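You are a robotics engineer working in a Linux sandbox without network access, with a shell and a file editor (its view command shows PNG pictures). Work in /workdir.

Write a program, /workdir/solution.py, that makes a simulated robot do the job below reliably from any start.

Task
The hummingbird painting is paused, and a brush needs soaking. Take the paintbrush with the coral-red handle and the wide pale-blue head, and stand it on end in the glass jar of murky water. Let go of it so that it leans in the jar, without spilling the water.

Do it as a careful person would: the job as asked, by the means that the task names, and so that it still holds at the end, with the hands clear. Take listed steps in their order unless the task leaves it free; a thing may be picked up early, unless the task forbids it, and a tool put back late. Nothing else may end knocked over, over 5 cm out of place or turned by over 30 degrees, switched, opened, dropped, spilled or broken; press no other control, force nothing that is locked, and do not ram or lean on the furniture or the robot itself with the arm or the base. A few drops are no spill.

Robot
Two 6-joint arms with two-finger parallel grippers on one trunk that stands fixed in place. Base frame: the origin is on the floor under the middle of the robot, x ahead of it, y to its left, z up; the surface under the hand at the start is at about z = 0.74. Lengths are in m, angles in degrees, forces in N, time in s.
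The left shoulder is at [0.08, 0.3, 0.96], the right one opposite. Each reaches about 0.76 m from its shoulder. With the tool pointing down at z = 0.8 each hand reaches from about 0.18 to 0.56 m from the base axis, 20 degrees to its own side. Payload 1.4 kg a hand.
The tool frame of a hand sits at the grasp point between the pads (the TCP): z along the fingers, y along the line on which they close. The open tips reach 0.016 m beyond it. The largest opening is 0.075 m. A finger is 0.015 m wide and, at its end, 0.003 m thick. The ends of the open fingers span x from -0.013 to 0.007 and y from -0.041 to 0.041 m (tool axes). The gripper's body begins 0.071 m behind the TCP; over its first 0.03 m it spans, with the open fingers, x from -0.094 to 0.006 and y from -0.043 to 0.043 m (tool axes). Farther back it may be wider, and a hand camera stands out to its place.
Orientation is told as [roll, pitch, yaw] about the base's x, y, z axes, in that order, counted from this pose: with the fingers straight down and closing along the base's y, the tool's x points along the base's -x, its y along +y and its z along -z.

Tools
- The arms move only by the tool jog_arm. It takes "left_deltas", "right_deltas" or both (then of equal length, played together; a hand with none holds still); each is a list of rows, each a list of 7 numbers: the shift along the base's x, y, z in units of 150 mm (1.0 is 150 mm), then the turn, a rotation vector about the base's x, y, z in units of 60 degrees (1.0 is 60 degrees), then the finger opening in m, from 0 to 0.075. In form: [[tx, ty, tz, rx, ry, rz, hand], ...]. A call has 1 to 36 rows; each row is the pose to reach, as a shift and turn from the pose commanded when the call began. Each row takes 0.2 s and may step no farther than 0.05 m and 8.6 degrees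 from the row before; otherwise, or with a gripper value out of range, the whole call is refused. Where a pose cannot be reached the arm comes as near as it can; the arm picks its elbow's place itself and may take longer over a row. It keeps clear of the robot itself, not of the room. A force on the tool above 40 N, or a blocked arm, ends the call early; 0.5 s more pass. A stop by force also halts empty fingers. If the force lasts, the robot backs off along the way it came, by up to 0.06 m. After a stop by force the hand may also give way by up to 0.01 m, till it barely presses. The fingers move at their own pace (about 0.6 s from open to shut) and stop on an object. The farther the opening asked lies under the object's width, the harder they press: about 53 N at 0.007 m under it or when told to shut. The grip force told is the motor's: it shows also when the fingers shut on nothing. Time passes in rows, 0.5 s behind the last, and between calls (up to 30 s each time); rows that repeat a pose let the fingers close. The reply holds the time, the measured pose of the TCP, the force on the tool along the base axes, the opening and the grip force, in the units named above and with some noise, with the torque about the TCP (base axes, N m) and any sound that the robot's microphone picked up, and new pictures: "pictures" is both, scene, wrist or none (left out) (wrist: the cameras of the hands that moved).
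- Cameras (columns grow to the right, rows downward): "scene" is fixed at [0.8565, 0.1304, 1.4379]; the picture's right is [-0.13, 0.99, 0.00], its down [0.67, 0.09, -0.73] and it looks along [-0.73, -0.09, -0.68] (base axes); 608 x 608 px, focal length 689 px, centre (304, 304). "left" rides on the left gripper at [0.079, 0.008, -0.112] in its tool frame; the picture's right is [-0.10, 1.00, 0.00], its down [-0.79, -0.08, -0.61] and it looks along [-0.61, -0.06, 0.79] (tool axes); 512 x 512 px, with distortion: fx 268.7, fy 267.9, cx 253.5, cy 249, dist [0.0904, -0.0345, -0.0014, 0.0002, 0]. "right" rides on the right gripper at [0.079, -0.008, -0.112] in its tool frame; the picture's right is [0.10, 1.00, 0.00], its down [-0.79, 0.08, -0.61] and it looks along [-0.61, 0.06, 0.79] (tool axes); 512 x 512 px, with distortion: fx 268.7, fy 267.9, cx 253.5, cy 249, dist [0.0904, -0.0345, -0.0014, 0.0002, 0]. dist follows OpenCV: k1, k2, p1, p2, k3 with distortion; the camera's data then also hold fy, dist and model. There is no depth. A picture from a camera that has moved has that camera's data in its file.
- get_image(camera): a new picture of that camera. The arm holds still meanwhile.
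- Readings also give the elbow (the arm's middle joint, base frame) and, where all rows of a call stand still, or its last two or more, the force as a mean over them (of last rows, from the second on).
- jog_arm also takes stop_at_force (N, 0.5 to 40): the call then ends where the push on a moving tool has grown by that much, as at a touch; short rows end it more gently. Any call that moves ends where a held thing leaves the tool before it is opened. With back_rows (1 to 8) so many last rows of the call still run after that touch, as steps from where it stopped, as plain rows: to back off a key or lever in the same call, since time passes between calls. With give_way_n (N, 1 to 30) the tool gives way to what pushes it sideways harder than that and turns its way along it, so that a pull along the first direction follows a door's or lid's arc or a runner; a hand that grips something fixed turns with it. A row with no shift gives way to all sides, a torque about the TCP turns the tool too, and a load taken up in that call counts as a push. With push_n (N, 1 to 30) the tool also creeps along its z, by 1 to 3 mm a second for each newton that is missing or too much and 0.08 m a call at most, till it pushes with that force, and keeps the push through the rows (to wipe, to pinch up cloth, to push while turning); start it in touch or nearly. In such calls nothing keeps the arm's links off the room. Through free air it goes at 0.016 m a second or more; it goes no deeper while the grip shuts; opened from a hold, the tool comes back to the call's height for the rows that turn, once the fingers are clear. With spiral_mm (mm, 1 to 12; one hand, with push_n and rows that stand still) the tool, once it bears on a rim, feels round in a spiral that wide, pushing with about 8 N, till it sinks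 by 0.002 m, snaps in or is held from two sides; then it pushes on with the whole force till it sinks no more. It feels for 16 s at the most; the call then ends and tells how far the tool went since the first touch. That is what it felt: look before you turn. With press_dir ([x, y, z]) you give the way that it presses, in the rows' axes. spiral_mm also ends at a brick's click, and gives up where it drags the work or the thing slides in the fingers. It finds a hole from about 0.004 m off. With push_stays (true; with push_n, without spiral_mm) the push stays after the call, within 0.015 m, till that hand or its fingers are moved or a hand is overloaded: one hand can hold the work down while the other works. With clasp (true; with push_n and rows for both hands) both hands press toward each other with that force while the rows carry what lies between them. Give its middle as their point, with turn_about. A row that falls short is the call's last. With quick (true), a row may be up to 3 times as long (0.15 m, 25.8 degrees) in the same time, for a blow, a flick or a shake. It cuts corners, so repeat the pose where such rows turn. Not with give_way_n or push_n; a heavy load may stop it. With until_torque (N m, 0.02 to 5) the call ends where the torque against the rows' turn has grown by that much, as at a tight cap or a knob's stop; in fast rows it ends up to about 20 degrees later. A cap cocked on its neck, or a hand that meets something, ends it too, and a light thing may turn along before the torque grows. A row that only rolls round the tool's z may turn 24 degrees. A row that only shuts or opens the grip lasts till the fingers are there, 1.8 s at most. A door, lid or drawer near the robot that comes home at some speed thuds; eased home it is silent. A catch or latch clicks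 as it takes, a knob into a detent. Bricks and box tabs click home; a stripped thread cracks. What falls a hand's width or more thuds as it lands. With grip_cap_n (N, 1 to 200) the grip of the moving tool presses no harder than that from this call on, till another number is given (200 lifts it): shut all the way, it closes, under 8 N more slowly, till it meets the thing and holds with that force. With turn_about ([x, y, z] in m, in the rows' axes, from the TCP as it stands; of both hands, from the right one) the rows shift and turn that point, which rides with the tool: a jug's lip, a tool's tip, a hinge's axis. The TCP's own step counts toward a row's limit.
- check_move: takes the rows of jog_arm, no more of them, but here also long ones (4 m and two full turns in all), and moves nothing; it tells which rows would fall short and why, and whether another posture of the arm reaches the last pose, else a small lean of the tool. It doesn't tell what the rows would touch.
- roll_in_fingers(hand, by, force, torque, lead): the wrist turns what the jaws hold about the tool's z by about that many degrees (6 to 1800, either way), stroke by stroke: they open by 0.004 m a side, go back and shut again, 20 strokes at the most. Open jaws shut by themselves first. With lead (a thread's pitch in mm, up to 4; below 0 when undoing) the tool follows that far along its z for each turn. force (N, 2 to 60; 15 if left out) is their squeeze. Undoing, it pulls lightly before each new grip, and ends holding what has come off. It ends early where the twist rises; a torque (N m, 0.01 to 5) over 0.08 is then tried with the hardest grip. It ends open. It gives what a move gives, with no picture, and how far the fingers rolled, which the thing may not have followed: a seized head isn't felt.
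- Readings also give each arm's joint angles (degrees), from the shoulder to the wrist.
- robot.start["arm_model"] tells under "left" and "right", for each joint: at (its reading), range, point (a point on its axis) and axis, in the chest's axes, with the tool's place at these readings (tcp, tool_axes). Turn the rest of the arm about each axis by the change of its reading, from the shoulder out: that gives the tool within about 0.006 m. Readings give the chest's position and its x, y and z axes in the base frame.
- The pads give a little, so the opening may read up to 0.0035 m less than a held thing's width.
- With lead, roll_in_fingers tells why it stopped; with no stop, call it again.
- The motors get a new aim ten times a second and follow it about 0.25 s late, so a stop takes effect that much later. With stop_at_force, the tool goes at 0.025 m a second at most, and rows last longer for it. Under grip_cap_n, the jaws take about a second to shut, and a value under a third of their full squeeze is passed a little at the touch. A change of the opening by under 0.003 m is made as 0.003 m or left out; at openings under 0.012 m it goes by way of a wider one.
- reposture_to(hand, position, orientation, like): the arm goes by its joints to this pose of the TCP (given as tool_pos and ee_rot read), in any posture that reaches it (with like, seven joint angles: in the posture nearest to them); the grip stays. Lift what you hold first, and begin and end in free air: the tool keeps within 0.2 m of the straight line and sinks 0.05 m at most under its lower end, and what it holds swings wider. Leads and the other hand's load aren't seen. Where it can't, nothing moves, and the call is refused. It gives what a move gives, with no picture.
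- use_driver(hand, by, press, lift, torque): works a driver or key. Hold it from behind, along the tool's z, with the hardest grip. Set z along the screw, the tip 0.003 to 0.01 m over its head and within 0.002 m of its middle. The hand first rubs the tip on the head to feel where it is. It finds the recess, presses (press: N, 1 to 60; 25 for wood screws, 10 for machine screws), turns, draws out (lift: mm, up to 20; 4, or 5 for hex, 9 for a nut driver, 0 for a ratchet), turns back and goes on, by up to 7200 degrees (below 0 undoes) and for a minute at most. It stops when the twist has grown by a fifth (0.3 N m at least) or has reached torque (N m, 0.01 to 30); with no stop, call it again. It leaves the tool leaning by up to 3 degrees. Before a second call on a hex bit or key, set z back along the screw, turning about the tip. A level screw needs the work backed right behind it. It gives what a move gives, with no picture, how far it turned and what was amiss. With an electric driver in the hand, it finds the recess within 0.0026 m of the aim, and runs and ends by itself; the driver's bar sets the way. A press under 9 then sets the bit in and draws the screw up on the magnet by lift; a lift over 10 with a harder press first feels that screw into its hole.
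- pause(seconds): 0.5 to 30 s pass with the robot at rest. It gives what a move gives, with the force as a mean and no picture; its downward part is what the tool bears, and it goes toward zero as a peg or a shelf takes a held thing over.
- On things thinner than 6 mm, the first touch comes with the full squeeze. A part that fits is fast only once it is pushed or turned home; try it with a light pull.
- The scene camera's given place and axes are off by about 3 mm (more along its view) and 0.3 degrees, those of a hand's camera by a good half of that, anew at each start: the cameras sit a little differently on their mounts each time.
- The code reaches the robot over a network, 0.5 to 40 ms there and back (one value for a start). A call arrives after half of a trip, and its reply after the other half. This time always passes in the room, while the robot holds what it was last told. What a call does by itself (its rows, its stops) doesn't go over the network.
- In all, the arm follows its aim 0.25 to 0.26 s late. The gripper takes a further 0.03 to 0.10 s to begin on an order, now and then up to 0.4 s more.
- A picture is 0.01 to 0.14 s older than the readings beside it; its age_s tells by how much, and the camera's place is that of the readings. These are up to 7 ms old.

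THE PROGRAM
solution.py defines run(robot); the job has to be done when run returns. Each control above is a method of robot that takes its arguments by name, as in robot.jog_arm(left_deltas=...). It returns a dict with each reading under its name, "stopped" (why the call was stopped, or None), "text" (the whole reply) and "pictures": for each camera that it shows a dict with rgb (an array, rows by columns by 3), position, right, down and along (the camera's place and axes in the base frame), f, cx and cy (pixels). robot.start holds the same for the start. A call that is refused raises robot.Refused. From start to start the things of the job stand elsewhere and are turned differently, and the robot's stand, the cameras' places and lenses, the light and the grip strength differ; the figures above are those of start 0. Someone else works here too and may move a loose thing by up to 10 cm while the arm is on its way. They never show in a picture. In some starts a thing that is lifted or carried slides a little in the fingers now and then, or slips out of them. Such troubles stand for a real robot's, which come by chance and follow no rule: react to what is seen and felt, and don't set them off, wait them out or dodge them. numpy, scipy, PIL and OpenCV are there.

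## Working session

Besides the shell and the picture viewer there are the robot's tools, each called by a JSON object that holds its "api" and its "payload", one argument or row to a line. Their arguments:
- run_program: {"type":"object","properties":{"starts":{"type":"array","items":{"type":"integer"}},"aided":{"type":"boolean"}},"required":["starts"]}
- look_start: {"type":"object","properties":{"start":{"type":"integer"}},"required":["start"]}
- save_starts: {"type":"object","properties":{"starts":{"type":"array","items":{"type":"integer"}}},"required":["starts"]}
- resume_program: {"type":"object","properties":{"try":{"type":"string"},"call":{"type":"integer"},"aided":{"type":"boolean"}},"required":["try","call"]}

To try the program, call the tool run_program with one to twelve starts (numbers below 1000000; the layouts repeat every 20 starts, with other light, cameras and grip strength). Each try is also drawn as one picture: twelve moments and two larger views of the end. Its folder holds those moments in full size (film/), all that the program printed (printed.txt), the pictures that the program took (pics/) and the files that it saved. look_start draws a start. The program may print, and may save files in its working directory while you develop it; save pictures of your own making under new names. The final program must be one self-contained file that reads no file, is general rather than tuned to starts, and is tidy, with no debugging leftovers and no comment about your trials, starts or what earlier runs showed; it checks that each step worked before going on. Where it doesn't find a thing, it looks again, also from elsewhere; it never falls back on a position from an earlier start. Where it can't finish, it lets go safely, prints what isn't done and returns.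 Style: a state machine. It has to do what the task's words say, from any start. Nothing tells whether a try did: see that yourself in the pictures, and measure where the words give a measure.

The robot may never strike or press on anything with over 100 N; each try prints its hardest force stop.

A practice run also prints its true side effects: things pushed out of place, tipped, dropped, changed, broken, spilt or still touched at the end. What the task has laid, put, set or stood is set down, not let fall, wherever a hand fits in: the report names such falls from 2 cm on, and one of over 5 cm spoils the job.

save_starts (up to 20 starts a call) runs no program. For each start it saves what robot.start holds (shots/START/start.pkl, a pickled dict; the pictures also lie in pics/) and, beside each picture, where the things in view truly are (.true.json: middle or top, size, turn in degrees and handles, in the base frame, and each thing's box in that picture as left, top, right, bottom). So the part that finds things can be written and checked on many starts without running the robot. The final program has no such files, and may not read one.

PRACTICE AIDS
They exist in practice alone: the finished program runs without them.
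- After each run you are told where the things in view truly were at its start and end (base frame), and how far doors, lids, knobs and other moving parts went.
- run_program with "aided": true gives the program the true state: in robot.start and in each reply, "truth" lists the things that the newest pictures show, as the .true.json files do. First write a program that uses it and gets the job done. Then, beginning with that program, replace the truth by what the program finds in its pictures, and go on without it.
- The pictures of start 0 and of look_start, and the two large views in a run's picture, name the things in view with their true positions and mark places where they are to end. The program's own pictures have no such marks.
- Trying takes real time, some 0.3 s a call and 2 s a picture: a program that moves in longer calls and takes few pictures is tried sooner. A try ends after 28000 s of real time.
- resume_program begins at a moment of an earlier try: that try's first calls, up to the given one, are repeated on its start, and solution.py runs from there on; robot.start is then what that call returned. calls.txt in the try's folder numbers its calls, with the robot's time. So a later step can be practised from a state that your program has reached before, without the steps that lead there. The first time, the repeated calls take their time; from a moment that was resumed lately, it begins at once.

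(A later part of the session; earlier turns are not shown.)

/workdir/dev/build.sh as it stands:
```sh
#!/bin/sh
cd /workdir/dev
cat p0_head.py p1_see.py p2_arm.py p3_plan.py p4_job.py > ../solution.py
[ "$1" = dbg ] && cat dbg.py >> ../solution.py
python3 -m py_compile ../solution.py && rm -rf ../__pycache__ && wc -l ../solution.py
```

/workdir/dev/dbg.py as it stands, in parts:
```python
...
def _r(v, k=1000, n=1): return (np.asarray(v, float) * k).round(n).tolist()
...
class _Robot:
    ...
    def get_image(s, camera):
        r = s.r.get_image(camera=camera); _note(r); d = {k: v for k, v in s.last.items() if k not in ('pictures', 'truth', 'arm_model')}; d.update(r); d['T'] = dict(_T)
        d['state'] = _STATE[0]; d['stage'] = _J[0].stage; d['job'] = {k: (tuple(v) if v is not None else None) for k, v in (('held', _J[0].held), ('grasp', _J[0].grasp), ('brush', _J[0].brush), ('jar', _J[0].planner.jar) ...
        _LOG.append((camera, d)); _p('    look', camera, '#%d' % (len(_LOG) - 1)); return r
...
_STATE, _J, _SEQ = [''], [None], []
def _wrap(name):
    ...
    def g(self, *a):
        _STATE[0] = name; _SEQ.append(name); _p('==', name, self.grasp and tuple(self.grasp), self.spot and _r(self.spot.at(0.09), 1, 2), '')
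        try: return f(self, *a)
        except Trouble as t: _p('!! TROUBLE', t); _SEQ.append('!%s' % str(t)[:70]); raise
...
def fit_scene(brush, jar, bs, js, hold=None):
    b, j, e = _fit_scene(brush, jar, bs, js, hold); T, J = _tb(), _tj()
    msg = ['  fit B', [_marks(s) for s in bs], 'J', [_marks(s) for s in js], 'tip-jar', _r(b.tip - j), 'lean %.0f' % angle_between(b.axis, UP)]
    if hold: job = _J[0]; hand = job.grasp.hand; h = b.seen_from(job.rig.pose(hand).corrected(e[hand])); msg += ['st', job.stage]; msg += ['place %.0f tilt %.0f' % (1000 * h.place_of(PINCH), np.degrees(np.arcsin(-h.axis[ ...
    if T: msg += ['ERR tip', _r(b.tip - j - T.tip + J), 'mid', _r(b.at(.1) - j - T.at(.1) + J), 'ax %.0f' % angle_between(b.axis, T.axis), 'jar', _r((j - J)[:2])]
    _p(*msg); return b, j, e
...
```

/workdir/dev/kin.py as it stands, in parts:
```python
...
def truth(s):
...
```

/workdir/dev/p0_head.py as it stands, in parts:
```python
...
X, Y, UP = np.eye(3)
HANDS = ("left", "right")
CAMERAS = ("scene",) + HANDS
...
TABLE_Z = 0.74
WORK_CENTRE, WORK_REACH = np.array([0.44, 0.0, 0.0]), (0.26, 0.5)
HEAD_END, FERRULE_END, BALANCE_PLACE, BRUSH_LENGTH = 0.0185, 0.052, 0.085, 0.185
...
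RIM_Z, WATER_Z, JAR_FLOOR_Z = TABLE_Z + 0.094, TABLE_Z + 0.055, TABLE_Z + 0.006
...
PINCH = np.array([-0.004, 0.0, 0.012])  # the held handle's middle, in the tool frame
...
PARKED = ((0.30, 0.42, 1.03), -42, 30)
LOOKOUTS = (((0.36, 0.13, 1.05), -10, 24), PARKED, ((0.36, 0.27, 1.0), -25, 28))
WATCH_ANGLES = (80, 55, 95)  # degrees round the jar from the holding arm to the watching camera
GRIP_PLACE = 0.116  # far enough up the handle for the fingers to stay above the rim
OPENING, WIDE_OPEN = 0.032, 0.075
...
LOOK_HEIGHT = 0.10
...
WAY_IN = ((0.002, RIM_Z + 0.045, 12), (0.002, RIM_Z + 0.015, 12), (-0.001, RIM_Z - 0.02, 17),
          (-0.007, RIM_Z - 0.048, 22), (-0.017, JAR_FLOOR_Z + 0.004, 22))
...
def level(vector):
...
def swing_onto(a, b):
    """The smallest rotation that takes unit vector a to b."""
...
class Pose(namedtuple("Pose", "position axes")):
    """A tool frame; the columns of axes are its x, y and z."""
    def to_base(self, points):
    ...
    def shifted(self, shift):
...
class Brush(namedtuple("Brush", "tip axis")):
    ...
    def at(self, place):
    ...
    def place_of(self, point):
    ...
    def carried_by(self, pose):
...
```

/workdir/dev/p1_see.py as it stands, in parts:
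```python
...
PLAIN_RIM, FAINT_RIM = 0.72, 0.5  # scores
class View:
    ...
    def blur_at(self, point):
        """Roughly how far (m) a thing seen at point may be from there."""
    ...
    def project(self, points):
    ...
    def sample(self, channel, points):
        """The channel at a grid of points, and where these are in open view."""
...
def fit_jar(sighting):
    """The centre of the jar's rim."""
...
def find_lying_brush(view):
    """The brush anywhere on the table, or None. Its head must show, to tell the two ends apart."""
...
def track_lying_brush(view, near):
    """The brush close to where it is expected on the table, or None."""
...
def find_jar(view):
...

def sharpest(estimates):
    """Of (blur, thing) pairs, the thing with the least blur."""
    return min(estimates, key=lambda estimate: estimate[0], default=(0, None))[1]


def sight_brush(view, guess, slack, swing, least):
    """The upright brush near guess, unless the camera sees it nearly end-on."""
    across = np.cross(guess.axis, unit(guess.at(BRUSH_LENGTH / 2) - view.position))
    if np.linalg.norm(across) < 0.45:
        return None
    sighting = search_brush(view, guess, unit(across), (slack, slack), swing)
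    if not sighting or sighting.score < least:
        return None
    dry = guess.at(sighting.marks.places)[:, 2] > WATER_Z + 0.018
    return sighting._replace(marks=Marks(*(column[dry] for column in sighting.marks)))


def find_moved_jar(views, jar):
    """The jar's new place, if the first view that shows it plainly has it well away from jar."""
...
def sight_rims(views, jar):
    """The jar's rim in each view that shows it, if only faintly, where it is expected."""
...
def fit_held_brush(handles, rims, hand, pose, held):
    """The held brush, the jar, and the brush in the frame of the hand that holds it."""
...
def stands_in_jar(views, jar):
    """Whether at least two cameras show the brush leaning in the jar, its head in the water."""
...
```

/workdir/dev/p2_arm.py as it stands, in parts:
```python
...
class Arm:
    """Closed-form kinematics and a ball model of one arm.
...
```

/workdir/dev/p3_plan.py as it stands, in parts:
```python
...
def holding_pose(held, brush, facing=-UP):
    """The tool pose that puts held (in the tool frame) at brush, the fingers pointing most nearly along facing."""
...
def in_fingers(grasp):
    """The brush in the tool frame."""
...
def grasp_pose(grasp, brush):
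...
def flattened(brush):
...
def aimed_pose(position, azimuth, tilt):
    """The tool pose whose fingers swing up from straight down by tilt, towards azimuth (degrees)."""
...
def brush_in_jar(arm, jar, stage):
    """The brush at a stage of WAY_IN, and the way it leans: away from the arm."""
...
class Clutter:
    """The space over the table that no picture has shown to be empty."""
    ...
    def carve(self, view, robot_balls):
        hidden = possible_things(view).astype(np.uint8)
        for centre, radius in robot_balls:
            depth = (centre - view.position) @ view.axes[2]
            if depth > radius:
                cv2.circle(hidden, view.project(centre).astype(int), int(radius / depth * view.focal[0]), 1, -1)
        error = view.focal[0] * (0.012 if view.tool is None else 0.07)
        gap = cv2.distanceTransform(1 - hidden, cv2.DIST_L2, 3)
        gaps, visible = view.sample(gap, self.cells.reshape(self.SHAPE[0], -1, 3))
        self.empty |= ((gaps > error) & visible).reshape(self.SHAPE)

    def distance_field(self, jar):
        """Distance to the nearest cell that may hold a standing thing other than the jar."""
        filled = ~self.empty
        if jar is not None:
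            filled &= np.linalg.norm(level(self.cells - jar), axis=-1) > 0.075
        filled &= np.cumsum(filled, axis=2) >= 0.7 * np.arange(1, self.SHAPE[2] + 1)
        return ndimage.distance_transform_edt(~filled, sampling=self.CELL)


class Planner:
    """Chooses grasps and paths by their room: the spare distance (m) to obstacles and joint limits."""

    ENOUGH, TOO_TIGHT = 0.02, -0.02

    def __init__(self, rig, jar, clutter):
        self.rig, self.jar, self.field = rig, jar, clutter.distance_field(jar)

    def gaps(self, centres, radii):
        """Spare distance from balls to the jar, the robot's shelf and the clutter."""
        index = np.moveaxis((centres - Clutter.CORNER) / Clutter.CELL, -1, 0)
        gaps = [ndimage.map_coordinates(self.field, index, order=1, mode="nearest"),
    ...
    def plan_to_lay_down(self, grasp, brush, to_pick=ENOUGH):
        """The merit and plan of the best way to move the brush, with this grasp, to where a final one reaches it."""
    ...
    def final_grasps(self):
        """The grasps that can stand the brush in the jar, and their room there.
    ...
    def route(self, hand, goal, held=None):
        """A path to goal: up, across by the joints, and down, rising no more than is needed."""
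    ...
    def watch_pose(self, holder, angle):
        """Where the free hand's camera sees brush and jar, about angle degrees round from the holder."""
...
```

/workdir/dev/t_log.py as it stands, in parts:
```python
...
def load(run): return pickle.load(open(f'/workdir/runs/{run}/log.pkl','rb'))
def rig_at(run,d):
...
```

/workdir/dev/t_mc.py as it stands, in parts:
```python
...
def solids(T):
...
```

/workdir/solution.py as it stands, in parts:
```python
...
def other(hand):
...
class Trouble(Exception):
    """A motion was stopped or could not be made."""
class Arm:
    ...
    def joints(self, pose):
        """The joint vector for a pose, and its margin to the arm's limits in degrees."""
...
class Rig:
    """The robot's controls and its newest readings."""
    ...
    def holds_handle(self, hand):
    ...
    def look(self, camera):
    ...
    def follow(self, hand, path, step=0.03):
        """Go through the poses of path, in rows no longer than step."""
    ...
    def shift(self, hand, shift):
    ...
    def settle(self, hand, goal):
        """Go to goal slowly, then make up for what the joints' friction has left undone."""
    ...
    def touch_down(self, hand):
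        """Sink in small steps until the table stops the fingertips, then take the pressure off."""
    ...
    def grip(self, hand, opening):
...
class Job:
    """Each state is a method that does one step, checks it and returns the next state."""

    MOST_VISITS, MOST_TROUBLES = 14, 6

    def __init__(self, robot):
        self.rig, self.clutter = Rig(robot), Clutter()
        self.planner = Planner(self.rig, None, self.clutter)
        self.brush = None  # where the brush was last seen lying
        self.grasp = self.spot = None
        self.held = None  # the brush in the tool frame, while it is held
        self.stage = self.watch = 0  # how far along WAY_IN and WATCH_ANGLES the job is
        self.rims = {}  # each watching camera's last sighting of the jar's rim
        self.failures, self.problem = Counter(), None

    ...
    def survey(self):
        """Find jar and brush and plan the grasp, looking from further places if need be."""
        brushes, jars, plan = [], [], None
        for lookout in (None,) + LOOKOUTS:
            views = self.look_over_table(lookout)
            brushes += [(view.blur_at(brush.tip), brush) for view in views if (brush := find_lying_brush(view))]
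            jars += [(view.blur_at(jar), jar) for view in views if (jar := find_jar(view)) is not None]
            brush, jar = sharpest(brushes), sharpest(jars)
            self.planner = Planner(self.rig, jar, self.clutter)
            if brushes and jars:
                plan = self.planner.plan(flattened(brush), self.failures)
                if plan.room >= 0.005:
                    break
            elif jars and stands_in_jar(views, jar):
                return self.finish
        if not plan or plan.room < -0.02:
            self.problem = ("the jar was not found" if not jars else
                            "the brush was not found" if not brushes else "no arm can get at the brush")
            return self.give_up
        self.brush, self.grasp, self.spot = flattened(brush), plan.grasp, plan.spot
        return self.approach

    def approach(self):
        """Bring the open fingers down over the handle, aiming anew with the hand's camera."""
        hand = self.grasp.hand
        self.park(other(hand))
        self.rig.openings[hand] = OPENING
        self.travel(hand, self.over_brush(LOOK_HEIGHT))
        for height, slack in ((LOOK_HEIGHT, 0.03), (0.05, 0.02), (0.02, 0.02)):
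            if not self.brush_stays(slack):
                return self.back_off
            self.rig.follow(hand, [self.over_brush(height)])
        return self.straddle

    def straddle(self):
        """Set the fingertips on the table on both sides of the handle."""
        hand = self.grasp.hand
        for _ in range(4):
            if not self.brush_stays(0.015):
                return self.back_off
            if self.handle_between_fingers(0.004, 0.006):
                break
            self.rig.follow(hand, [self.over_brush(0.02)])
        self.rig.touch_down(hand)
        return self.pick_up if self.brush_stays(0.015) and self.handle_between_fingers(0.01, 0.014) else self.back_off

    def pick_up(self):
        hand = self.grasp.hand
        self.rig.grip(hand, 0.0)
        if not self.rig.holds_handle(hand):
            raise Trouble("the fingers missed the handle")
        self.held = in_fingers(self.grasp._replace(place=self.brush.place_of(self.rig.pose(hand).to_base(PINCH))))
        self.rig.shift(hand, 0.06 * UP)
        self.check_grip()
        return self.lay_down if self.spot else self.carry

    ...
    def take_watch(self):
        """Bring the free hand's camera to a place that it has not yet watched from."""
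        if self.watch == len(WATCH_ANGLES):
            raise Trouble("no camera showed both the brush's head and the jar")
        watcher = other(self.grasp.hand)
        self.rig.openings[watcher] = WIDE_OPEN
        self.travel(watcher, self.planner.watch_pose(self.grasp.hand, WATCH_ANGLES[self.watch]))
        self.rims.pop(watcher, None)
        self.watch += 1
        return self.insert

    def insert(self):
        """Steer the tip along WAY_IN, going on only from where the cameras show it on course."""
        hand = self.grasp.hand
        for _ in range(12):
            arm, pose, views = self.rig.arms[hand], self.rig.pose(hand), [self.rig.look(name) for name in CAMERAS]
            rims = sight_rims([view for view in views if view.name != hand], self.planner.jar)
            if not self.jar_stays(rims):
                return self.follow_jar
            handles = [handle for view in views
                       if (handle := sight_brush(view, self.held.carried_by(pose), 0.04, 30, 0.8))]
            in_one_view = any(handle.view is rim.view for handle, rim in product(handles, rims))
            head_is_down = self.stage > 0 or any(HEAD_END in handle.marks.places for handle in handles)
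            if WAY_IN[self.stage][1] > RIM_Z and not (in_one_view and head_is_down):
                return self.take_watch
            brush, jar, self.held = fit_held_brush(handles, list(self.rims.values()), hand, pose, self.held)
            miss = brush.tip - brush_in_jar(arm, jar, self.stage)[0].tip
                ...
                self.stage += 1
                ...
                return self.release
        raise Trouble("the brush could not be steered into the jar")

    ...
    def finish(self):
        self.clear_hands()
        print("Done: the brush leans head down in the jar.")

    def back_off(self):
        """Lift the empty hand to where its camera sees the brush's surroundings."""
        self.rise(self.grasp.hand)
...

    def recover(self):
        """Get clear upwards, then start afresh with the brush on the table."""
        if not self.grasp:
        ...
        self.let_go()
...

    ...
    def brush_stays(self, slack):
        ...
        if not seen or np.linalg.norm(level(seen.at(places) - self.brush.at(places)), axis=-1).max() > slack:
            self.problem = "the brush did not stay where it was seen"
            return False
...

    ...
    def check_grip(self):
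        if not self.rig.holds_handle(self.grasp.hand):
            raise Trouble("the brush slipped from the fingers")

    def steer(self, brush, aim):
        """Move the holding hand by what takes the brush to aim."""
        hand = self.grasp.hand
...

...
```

View /tmp/a.png

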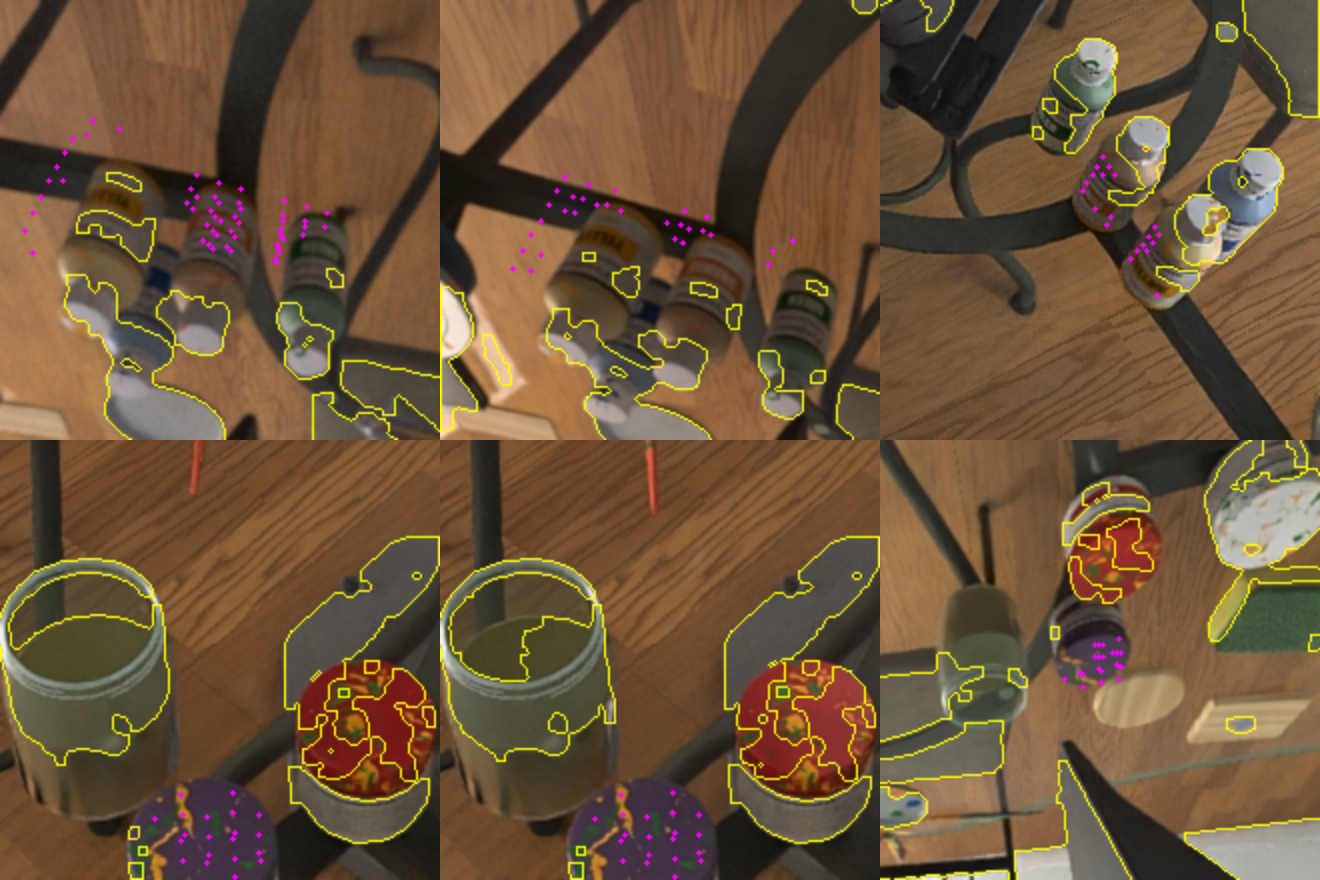

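```bash
cd /workdir/dev && cat > t_cl3.py <<'E'
from t_mc import *
K=Clutter(); cells=K.cells; DATA=[]
for run in sorted(glob.glob('/workdir/runs/008*')):
    run=run.split('/')[-1]; L=load(run); T={}
    for c,d in L:
        for t in d.get('truth') or []: T.setdefault(t['name'],t)
    T={**T,**truth(int(run.split('start')[1])%20)}; V=[]
    for i,(c,d) in enumerate(L):
        if d['state']=='extra' or i<3:
            rig=rig_at(run,d); V.append((view(d,c),[b for h in HANDS if h!=c for b in zip(rig.balls(h),Arm.RADII)]))
    S=[s for s in solids(T) if s[1]!=.038]; jar=np.array(T['water jar']['centre'])
    D=np.min([np.hypot(np.maximum(np.linalg.norm(level(cells-c),axis=-1)-r,0),np.maximum(cells[...,2]-top,0)) for c,r,top in S],axis=0)
    xb=T['bottle of green paint']['centre'][0]
    zone=(cells[...,0]>.27)&(cells[...,0]<xb+.01)&(abs(cells[...,1])<.33)&(cells[...,2]<.87)&(np.linalg.norm(level(cells-jar),axis=-1)>.075)
    DATA.append((V,D,zone,jar))
def things(view,dark_f,sat,close):
    hue,saturation,value=cv2.split(cv2.cvtColor(cv2.GaussianBlur(view.rgb,(0,0),1).astype(np.float32),cv2.COLOR_RGB2HSV))
    wood=(hue>8)&(hue<42)&(saturation>0.33)
    if sat: wood&=saturation>sat*np.median(saturation[wood])
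    dark=value<dark_f*np.median(value[wood])
    return cv2.morphologyEx((~(wood|dark)).astype(np.uint8),cv2.MORPH_OPEN,np.ones((close,close),np.uint8))
def votes(V,dark_f,sat,close,ew,es):
    out=[]
    for view,balls in V:
        hidden=things(view,dark_f,sat,close); arm=np.zeros_like(hidden)
        for centre,radius in balls:
            depth=(centre-view.position)@view.axes[2]
            if depth>radius: cv2.circle(arm,view.project(centre).astype(int),int(radius/depth*view.focal[0]),1,-1)
        err=view.focal[0]*(es if view.tool is None else ew)
        g,vis=view.sample(cv2.distanceTransform(1-(hidden|arm),cv2.DIST_L2,3),cells.reshape(K.SHAPE[0],-1,3))
        out.append(((g>err)&vis).reshape(K.SHAPE))
    return out
def field(E,jar,support,grow):
    filled=~(K.empty|np.any(E,axis=0))&(np.linalg.norm(level(cells-jar),axis=-1)>.075)
    filled&=np.cumsum(filled,axis=2)>=support*np.arange(1,K.SHAPE[2]+1)
    filled=np.maximum.accumulate(filled[...,::-1],axis=2)[...,::-1]
    return ndimage.distance_transform_edt(~filled,sampling=K.CELL)-grow
def score(par):
    res=[]
    VV=[votes(V,*par) for V,*_ in DATA]
    for support in(.7,.5,.3):
        line=str(par)+' sup %.1f'%support
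        for n in(3,6,12):
            over=[];under=[]
            for E,(V,D,zone,jar) in zip(VV,DATA):
                F=field(E[:n],jar,support,0); near=zone&(D<.035); over.append((F-D)[near]); under.append((F[zone&(D>.045)]<.022))
            o=np.concatenate(over)*1000; line+=' | over p95 %3.0f p99 %3.0f max %3.0f med %3.0f phantom %4.1f%%'%(*np.percentile(o,[95,99,100,50]),100*np.concatenate(under).mean())
        res.append(line)
    return res
if __name__=='__main__':
    with Pool(2) as pool:
        for r in pool.map(score,eval(sys.argv[2])): print('\n'.join(r))
E
export OMP_NUM_THREADS=1; time python3 t_cl3.py 0 '[(.65,0,5,.07,.012),(.5,0,5,.07,.012),(.42,0,5,.07,.012),(.5,.8,5,.07,.012),(.5,.8,5,.09,.016),(.65,0,5,.09,.016),(.5,0,7,.09,.016),(.5,.8,7,.09,.016)]'
```

```text
(0.65, 0, 5, 0.07, 0.012) sup 0.7 | over p95   3 p99  10 max  15 med  -7 phantom 13.8% | over p95  13 p99  23 max  35 med  -3 phantom  5.8% | over p95  15 p99  25 max  35 med  -2 phantom  3.1%
(0.65, 0, 5, 0.07, 0.012) sup 0.5 | over p95   0 p99   6 max  13 med  -7 phantom 19.7% | over p95   5 p99  15 max  23 med  -5 phantom  9.6% | over p95   6 p99  15 max  23 med  -5 phantom  5.1%
(0.65, 0, 5, 0.07, 0.012) sup 0.3 | over p95   0 p99   6 max  13 med  -7 phantom 25.3% | over p95   3 p99  10 max  15 med  -6 phantom 13.1% | over p95   4 p99  10 max  15 med  -6 phantom  6.7%
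(0.5, 0, 5, 0.07, 0.012) sup 0.7 | over p95   0 p99   8 max  15 med  -7 phantom 35.2% | over p95   6 p99  15 max  16 med  -5 phantom 19.7% | over p95  10 p99  18 max  25 med  -4 phantom 10.4%
(0.5, 0, 5, 0.07, 0.012) sup 0.5 | over p95   0 p99   5 max  13 med  -8 phantom 44.8% | over p95   0 p99   7 max  15 med  -7 phantom 27.3% | over p95   2 p99   7 max  15 med  -7 phantom 15.1%
(0.5, 0, 5, 0.07, 0.012) sup 0.3 | over p95   0 p99   5 max  13 med  -9 phantom 52.2% | over p95   0 p99   7 max  15 med  -7 phantom 33.1% | over p95   1 p99   7 max  15 med  -7 phantom 19.2%
(0.42, 0, 5, 0.07, 0.012) sup 0.7 | over p95   0 p99   4 max  12 med  -9 phantom 51.0% | over p95   5 p99  15 max  16 med  -7 phantom 34.3% | over p95   6 p99  16 max  25 med  -6 phantom 24.3%
(0.42, 0, 5, 0.07, 0.012) sup 0.5 | over p95   0 p99   3 max  12 med -10 phantom 62.8% | over p95   0 p99   7 max  15 med  -8 phantom 42.9% | over p95   0 p99   7 max  15 med  -8 phantom 32.4%
(0.42, 0, 5, 0.07, 0.012) sup 0.3 | over p95   0 p99   2 max  12 med -10 phantom 68.8% | over p95   0 p99   7 max  15 med  -9 phantom 48.8% | over p95   0 p99   7 max  15 med  -9 phantom 38.3%
(0.5, 0.8, 5, 0.07, 0.012) sup 0.7 | over p95   0 p99   4 max  12 med  -9 phantom 45.0% | over p95   0 p99   7 max  15 med  -7 phantom 24.3% | over p95   0 p99   7 max  15 med  -7 phantom 13.4%
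(0.5, 0.8, 5, 0.07, 0.012) sup 0.5 | over p95   0 p99   4 max  12 med  -9 phantom 55.9% | over p95   0 p99   5 max  15 med  -8 phantom 33.3% | over p95   0 p99   5 max  15 med  -8 phantom 20.5%
(0.5, 0.8, 5, 0.07, 0.012) sup 0.3 | over p95   0 p99   4 max  12 med  -9 phantom 63.6% | over p95   0 p99   5 max  15 med  -8 phantom 40.4% | over p95   0 p99   5 max  15 med  -8 phantom 26.3%
(0.5, 0.8, 5, 0.09, 0.016) sup 0.7 | over p95   0 p99   4 max  10 med  -9 phantom 55.3% | over p95   0 p99   4 max  10 med  -9 phantom 31.5% | over p95   0 p99   4 max  10 med  -8 phantom 20.0%
(0.5, 0.8, 5, 0.09, 0.016) sup 0.5 | over p95   0 p99   3 max   9 med -10 phantom 66.5% | over p95   0 p99   4 max  10 med -10 phantom 42.3% | over p95   0 p99   4 max  10 med  -9 phantom 28.8%
(0.5, 0.8, 5, 0.09, 0.016) sup 0.3 | over p95   0 p99   2 max   9 med -10 phantom 73.3% | over p95   0 p99   4 max  10 med -10 phantom 48.9% | over p95   0 p99   4 max  10 med -10 phantom 35.6%
(0.65, 0, 5, 0.09, 0.016) sup 0.7 | over p95   0 p99   5 max  11 med  -8 phantom 18.5% | over p95   6 p99  15 max  30 med  -6 phantom  8.6% | over p95   8 p99  15 max  30 med  -5 phantom  5.0%
(0.65, 0, 5, 0.09, 0.016) sup 0.5 | over p95   0 p99   4 max  11 med  -9 phantom 26.0% | over p95   0 p99   7 max  15 med  -7 phantom 14.1% | over p95   1 p99   7 max  15 med  -7 phantom  8.4%
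(0.65, 0, 5, 0.09, 0.016) sup 0.3 | over p95   0 p99   4 max  11 med  -9 phantom 32.4% | over p95   0 p99   6 max  15 med  -8 phantom 17.8% | over p95   0 p99   6 max  15 med  -7 phantom 10.3%
(0.5, 0, 7, 0.09, 0.016) sup 0.7 | over p95   0 p99   4 max  11 med  -8 phantom 35.9% | over p95   8 p99  15 max  18 med  -6 phantom 20.6% | over p95   9 p99  15 max  18 med  -5 phantom 11.6%
(0.5, 0, 7, 0.09, 0.016) sup 0.5 | over p95   0 p99   4 max  11 med  -9 phantom 45.8% | over p95   0 p99   5 max  15 med  -8 phantom 28.3% | over p95   0 p99   6 max  15 med  -7 phantom 17.5%
(0.5, 0, 7, 0.09, 0.016) sup 0.3 | over p95   0 p99   4 max  11 med  -9 phantom 52.4% | over p95   0 p99   5 max  15 med  -8 phantom 32.9% | over p95   0 p99   5 max  15 med  -8 phantom 21.8%
(0.5, 0.8, 7, 0.09, 0.016) sup 0.7 | over p95   0 p99   4 max  10 med  -9 phantom 43.3% | over p95   0 p99   5 max  10 med  -8 phantom 23.3% | over p95   0 p99   5 max  10 med  -7 phantom 13.5%
(0.5, 0.8, 7, 0.09, 0.016) sup 0.5 | over p95   0 p99   4 max   9 med -10 phantom 53.2% | over p95   0 p99   4 max  10 med  -9 phantom 31.9% | over p95   0 p99   5 max  10 med  -8 phantom 20.8%
(0.5, 0.8, 7, 0.09, 0.016) sup 0.3 | over p95   0 p99   4 max   9 med -10 phantom 59.3% | over p95   0 p99   4 max  10 med  -9 phantom 36.9% | over p95   0 p99   5 max  10 med  -9 phantom 24.8%
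real	0m9.502s
user	0m13.864s
sys	0m1.961s
```

```bash
cd /workdir/dev && python3 - <<'E'
p=open('p3_plan.py').read()
p=p.replace("(0.012 if view.tool is None else 0.07)","(0.016 if view.tool is None else 0.09)")
p=p.replace('''        filled &= np.cumsum(filled, axis=2) >= 0.7 * np.arange(1, self.SHAPE[2] + 1)
''','''        # A thing stands on the table: most cells under it must be in doubt too, and then all of them count.
        filled &= np.cumsum(filled, axis=2) >= 0.5 * np.arange(1, self.SHAPE[2] + 1)
        filled = np.maximum.accumulate(filled[..., ::-1], axis=2)[..., ::-1]
''')
open('p3_plan.py','w').write(p)
E
export OMP_NUM_THREADS=1 && time python3 t_mc.py 30 '008*'
```

```text
('1', [0.51, -0.04], 12, 73, 17, ('right', 0.085, 25, -1), True, 19, False) relay 30/30
('10', [0.38, -0.01], 13, 99, 17, ('left', 0.116, 0, 1), False, 13, False) relay 9/30
('11', [0.31, -0.05], 12, 46, 13, ('left', 0.1, 0, 1), True, 20, False) relay 19/30
('12', [0.31, -0.22], 8, 35, 47, ('right', 0.085, 0, -1), True, 20, False) relay 22/30
('2', [0.46, -0.24], 10, 26, 22, ('right', 0.1, 0, 1), True, 20, False) relay 30/30
('3', [0.29, 0.0], 12, 110, 33, ('left', 0.085, 0, -1), True, 20, False) relay 10/30
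('5', [0.34, -0.08], 11, 128, 36, ('right', 0.085, 0, -1), True, 19, False) relay 21/30
('7', [0.42, -0.14], 11, 43, 23, ('right', 0.116, 0, 1), False, 11, False) relay 12/30
('8', [0.36, 0.03], 12, 156, 21, ('left', 0.085, 0, -1), True, 20, False) relay 30/30
('9', [0.43, -0.15], 11, 43, 25, ('right', 0.085, 0, -1), True, 19, False) relay 30/30
room<0 0.043333333333333335 <-10 0.02 <-20 0.006666666666666667 true gap<10 0.023333333333333334 second relay 0.0
Counter({(0.085, 0): 105, (0.085, 12): 18, (0.1, 0): 17, (0.085, -12): 11, (0.085, 25): 10, (0.16, 25): 10, (0.06, 0): 9, (0.116, 0): 8, (0.1, 12): 4, (0.06, 12): 4, (0.14, 0): 4, (0.1, 25): 3, (0.16, 0): 3, (0.14, 25): 2, (0.16, 12): 2, (0.116, 25): 1, (0.085, -25): 1, (0.116, 12): 1})
('1', [0.59, 0.0], -11, 58, 9, ('right', 0.16, 25, -1), True, 20, False)
('1', [0.59, -0.01], -18, 48, 6, ('right', 0.14, 25, -1), True, 20, False)
('2', [0.52, -0.22], -17, -15, 9, ('right', 0.06, 0, -1), True, 19, False)
('2', [0.52, -0.26], -23, -23, 14, ('right', 0.085, 0, -1), True, 19, False)
('2', [0.51, -0.21], -8, 2, 12, ('right', 0.06, 0, -1), True, 19, False)
('2', [0.52, -0.24], -23, -23, 14, ('right', 0.085, 0, -1), True, 19, False)
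('2', [0.52, -0.22], -14, -8, 12, ('right', 0.06, 0, -1), True, 19, False)
('7', [0.51, -0.18], 0, 10, 10, ('right', 0.1, 0, 1), True, 11, False)
('9', [0.52, -0.1], -1, 8, 16, ('right', 0.116, 12, -1), True, 19, False)
('9', [0.44, -0.23], 8, 8, 23, ('right', 0.14, 0, 1), True, 19, False)
real	1m19.656s
user	1m55.581s
sys	0m0.905s
```

```bash
cd /workdir/dev && cat > p4_job.py <<'E'
# ------------------------------------------------------------- state machine

class Job:
    """Each state is a method that does one step, checks it and returns the next state.

    survey -> approach -> straddle -> pick_up -> lay_down -> back_off -> survey
    pick_up -> carry -> take_watch -> insert -> release -> survey -> finish
    Trouble in any state leads to recover, and too many rounds to give_up.
    """

    MOST_VISITS = 10

    def __init__(self, robot):
        self.rig, self.clutter = Rig(robot), Clutter()
        self.planner, self.plan = Planner(self.rig, None, self.clutter), None
        self.brush = None  # the lying brush, as the grasping hand's camera has it
        self.held = None  # the brush in the tool frame, while it is held
        self.stage = self.watch = 0  # how far along WAY_IN and WATCH_ANGLES the job is
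        self.rims = {}  # each watching camera's last sighting of the jar's rim
        self.failures = Counter()  # of each grasp, with the brush lying as it does
        self.problem = "it took too many attempts"

    def run(self):
        state, visits = self.survey, Counter()
        while state:
            visits[state] += 1
            try:
                state = state() if visits[state] <= self.MOST_VISITS else self.give_up
            except Trouble as trouble:
                self.problem, state = str(trouble), self.recover

    @property
    def hand(self):
        return self.plan.grasp.hand

    # States

    def survey(self):
        """Find jar and brush and plan the grasp, looking from further places if need be."""
        brushes, jars, plan = [], [], None
        for lookout in (None,) + LOOKOUTS:
            views = self.look_over_table(lookout)
            brushes += [(view, brush) for view in views if (brush := find_lying_brush(view))]
            jars += [(view, jar) for view in views if (jar := find_jar(view)) is not None]
            brush, jar = sharpest(brushes), sharpest(jars)
            self.planner = Planner(self.rig, jar, self.clutter)
            if brushes and jars:
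                if self.plan and shift_between(brush, self.plan.brush) > 0.03:
                    self.failures.clear()
                plan = self.planner.plan(flattened(brush), self.failures)
                if plan.room >= 0.005:
                    break
            elif jars and stands_in_jar(views, jar):
                return self.finish
        if not plan:
            self.problem = f"the {'brush' if jars else 'jar'} was not found"
            return self.give_up
        if plan.room < Planner.TOO_TIGHT:
            self.problem = "no arm can safely take the brush there"
            return self.give_up
        self.plan, self.brush = plan, plan.brush
        return self.approach

    def approach(self):
        """Bring the open fingers down over the handle, aiming anew with the hand's camera."""
        self.park(other(self.hand))
        self.rig.openings[self.hand] = OPENING
        self.travel(self.hand, self.over_brush(LOOK_HEIGHT))
        for height, slack in ((LOOK_HEIGHT, 0.035), (0.05, 0.02), (0.02, 0.02)):
            self.track_brush(slack)
            self.rig.follow(self.hand, [self.over_brush(height)])
        return self.straddle

    def straddle(self):
        """Set the fingertips on the table on both sides of the handle."""
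        for _ in range(4):
            self.track_brush(0.015)
            if self.handle_between_fingers(across=0.004, along=0.006):
                break
            self.rig.follow(self.hand, [self.over_brush(0.02)])
        self.rig.touch_down(self.hand)
        self.track_brush(0.015)
        if not self.handle_between_fingers(across=0.01, along=0.014):
            raise Trouble("the fingers did not come down round the handle")
        return self.pick_up

    def pick_up(self):
        """Pinch the handle and lift it off the table."""
        self.rig.grip(self.hand, 0.0)
        self.check_grip("the fingers missed the handle")
        place = self.brush.place_of(self.rig.pose(self.hand).to_base(PINCH))
        self.held = in_fingers(self.plan.grasp._replace(place=place))
        self.rig.shift(self.hand, 0.06 * UP)
        self.check_grip()
        return self.lay_down if self.plan.spot else self.carry

    def lay_down(self):
        """Lay the brush where it can be grasped for the jar."""
        self.put_down(self.plan.spot)
        return self.back_off

    def back_off(self):
        """Lift the empty hand to where its camera sees the brush's surroundings."""
        self.rise()
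        return self.survey

    def carry(self):
        """Hold the brush head down over the jar."""
        self.stage, self.watch, self.rims = 0, 0, {}
        self.park(other(self.hand))
        if self.jar_has_moved([self.rig.look("scene")]):
            return self.follow_jar
        aim, away = brush_in_jar(self.rig.arms[self.hand], self.planner.jar, 0)
        self.travel(self.hand, holding_pose(self.held, aim, away))
        self.check_grip()
        return self.take_watch

    def take_watch(self):
        """Bring the free hand's camera to a place that it has not yet watched from."""
        if self.watch == len(WATCH_ANGLES):
            raise Trouble("no camera showed both the brush's head and the jar")
        watcher = other(self.hand)
        self.rig.openings[watcher] = WIDE_OPEN
        self.travel(watcher, self.planner.watch_pose(self.hand, WATCH_ANGLES[self.watch]))
        self.rims.pop(watcher, None)
        self.watch += 1
        return self.insert

    def insert(self):
        """Steer the tip along WAY_IN, going on only from where the cameras show it on course."""
        arm = self.rig.arms[self.hand]
        for _ in range(12):
            pose, views = self.rig.pose(self.hand), [self.rig.look(name) for name in CAMERAS]
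            if self.jar_has_moved([view for view in views if view.name != self.hand]):
                return self.follow_jar
            guess, rims = self.held.carried_by(pose), list(self.rims.values())
            handles = [handle for view in views if (handle := sight_brush(view, guess, 0.04, 30, 0.8))]
            if not self.sees_enough(handles, rims):
                return self.take_watch
            brush, jar, self.held = fit_held_brush(handles, rims, self.hand, pose, self.held)
            miss = brush.tip - brush_in_jar(arm, jar, self.stage)[0].tip
            if np.linalg.norm(level(miss)) < 0.009 and abs(miss[2]) < 0.015:
                self.stage += 1
            self.steer(brush, brush_in_jar(arm, jar, self.stage)[0])
            if self.stage == len(WAY_IN) - 1:
                return self.release
        raise Trouble("the brush could not be steered into the jar")

    def follow_jar(self):
        """The jar has been moved: go after it, with a new grasp if this one does not reach it."""
        self.rise()
        if self.planner.final_grasps[self.plan.grasp] < -0.005:
            raise Trouble("the jar was moved out of the holding arm's reach")
        return self.carry

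    def release(self):
        """Let the handle tip onto the rim and draw the fingers back."""
        self.let_go()
        self.rig.shift(self.hand, 0.03 * UP - 0.07 * self.rig.pose(self.hand).axes[:, 2])
        return self.survey

    def finish(self):
        self.clear_hands()
        print("Done: the brush leans head down in the jar.")

    def recover(self):
        """Get clear upwards, then start afresh with the brush on the table."""
        if not self.plan:
            return self.survey
        self.failures[self.plan.grasp] += 1
        if self.holds_brush():
            self.rise()
            _, self.plan = self.planner.plan_to_lay_down(self.plan.grasp, self.brush)
            return self.lay_down
        self.let_go()
        return self.back_off

    def give_up(self):
        """Put the brush down if it is still held, and get the hands clear."""
        if self.holds_brush():
            _, plan = self.planner.plan_to_lay_down(self.plan.grasp, self.brush)
            for spot in (plan.spot, self.brush):
                with suppress(Trouble):
                    self.rise()
                    self.put_down(spot)
                    break
        self.clear_hands()
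        print(f"Not done: the brush is not seen standing in the jar; {self.problem}.")

    # Checks

    def track_brush(self, slack):
        """Update the lying brush from the grasping hand's camera; it must be within slack of where it was."""
        seen = track_lying_brush(self.rig.look(self.hand), self.brush)
        if not seen or shift_between(seen, self.brush) > slack:
            raise Trouble("the brush did not stay where it was seen")
        self.brush = flattened(seen)

    def handle_between_fingers(self, across, along):
        pose, axis = self.rig.pose(self.hand), self.brush.axis
        miss = self.brush.at(self.plan.grasp.place) - pose.to_base(PINCH)
        return (abs(miss @ np.cross(UP, axis)) < across and abs(miss @ axis) < along
                and abs(axis @ pose.axes[:, 1]) < 0.12)

    def check_grip(self, problem="the brush slipped from the fingers"):
        if not self.rig.holds_handle(self.hand):
            raise Trouble(problem)

    def holds_brush(self):
        return self.held and self.rig.holds_handle(self.hand)

    def jar_has_moved(self, views):
        """Keep the views' sightings of the rim, unless they show the jar elsewhere; then plan for that place."""
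        moved = find_moved_jar(views, self.planner.jar)
        for rim in sight_rims(views, self.planner.jar) if moved is None else ():
            last, self.rims[rim.view.name] = self.rims.get(rim.view.name, rim), rim
            if min(rim.score, last.score) > PLAIN_RIM and np.linalg.norm(rim.thing - last.thing) > 0.012:
                moved = fit_jar(rim)
        if moved is not None:
            self.planner = Planner(self.rig, moved, self.clutter)
        return moved is not None

    def sees_enough(self, handles, rims):
        """Until the tip is in the jar, one picture must show brush and rim; at first the head must show too."""
        together = any(handle.view is rim.view for handle, rim in product(handles, rims))
        head = any(HEAD_END in handle.marks.places for handle in handles)
        return WAY_IN[self.stage][1] < RIM_Z or together and (head or self.stage > 0)

    # Motions

    def look_over_table(self, lookout):
        for hand in self.innermost_first() if lookout else ():
            self.rig.openings[hand] = WIDE_OPEN
            self.park(hand, lookout)
        views = [self.rig.look(name) for name in CAMERAS]
        for view in views:
            self.clutter.carve(view, [ball for hand in HANDS if hand != view.name
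                                      for ball in zip(self.rig.balls(hand), Arm.RADII)])
        return views

    def travel(self, hand, goal):
        load = self.held if self.held and hand == self.hand else None
        self.rig.follow(hand, self.planner.route(hand, goal, load))

    def park(self, hand, lookout=PARKED):
        (x, y, z), azimuth, tilt = lookout
        side = self.rig.arms[hand].side
        goal = aimed_pose((x, side * y, z), side * azimuth, tilt)
        if np.linalg.norm(self.rig.pose(hand).position - goal.position) > 0.02:
            self.travel(hand, goal)

    def innermost_first(self):
        return sorted(HANDS, key=lambda hand: self.rig.arms[hand].side * self.rig.pose(hand).position[1])

    def clear_hands(self):
        for hand in self.innermost_first():
            with suppress(Trouble):
                self.park(hand)

    def rise(self):
        """Go straight up, as far as the arm allows, till hand and brush are clear of the things."""
        pose = self.rig.pose(self.hand)
        top = RIM_Z + GRIP_PLACE + 0.03 if self.held and pose.position[2] > RIM_Z else TABLE_Z + 0.14
        for lift in np.arange(top - pose.position[2], 0.01, -0.02):
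            if self.rig.arms[self.hand].joints(pose.shifted(lift * UP))[1] > 2:
                self.rig.shift(self.hand, lift * UP)
                return

    def over_brush(self, height):
        return grasp_pose(self.plan.grasp, self.brush).shifted(height * UP)

    def steer(self, brush, aim):
        """Move the holding hand by what takes the brush to aim."""
        pose, swing = self.rig.pose(self.hand), swing_onto(brush.axis, aim.axis)
        self.rig.settle(self.hand, Pose(aim.tip + swing @ (pose.position - brush.tip), swing @ pose.axes))
        self.check_grip()

    def put_down(self, spot):
        goal = grasp_pose(self.plan.grasp, spot)
        self.park(other(self.hand))
        self.travel(self.hand, goal.shifted(0.06 * UP))
        self.rig.follow(self.hand, [goal.shifted(0.02 * UP)], step=0.01)
        self.rig.touch_down(self.hand)
        self.let_go()

    def let_go(self):
        self.held = None
        self.rig.grip(self.hand, OPENING)


def run(robot):
    Job(robot).run()
E
python3 - <<'E'
p=open('p1_see.py').read()
old=p[p.index('def sharpest'):p.index('def sight_brush')]
p=p.replace(old,'''def sharpest(estimates):
    """Of (view, thing) pairs, the thing from the camera that places things best, or None."""
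    return min(estimates, key=lambda pair: pair[0].blur_at(WORK_CENTRE + TABLE_Z * UP), default=(0, None))[1]


''')
open('p1_see.py','w').write(p)
p=open('p0_head.py').read()
p=p.rstrip('\n')+'''


def shift_between(brush, other_brush):
    """How far two lying brushes are apart along the handle, at most."""
    places = np.array([FERRULE_END, GRIP_PLACE])
    return np.linalg.norm(level(brush.at(places) - other_brush.at(places)), axis=-1).max()


'''
open('p0_head.py','w').write(p)
p=open('p3_plan.py').read()
p=p.replace("ENOUGH, TOO_TIGHT = 0.02, -0.02","ENOUGH, TOO_TIGHT = 0.02, -0.015")
open('p3_plan.py','w').write(p)
p=open('dbg.py').read()
p=p.replace("('grasp', _J[0].grasp)","('grasp', _J[0].plan and _J[0].plan.grasp)")
p=p.replace("self.grasp and tuple(self.grasp), self.spot and _r(self.spot.at(0.09), 1, 2)","self.plan and tuple(self.plan.grasp), self.plan and self.plan.spot and _r(self.plan.spot.at(0.09), 1, 2)")
p=p.replace("hand = job.grasp.hand","hand = job.hand")
open('dbg.py','w').write(p)
E
sh build.sh dbg; python3 -m pyflakes ../solution.py 2>/dev/null | head
```

```text
1236 ../solution.py
```

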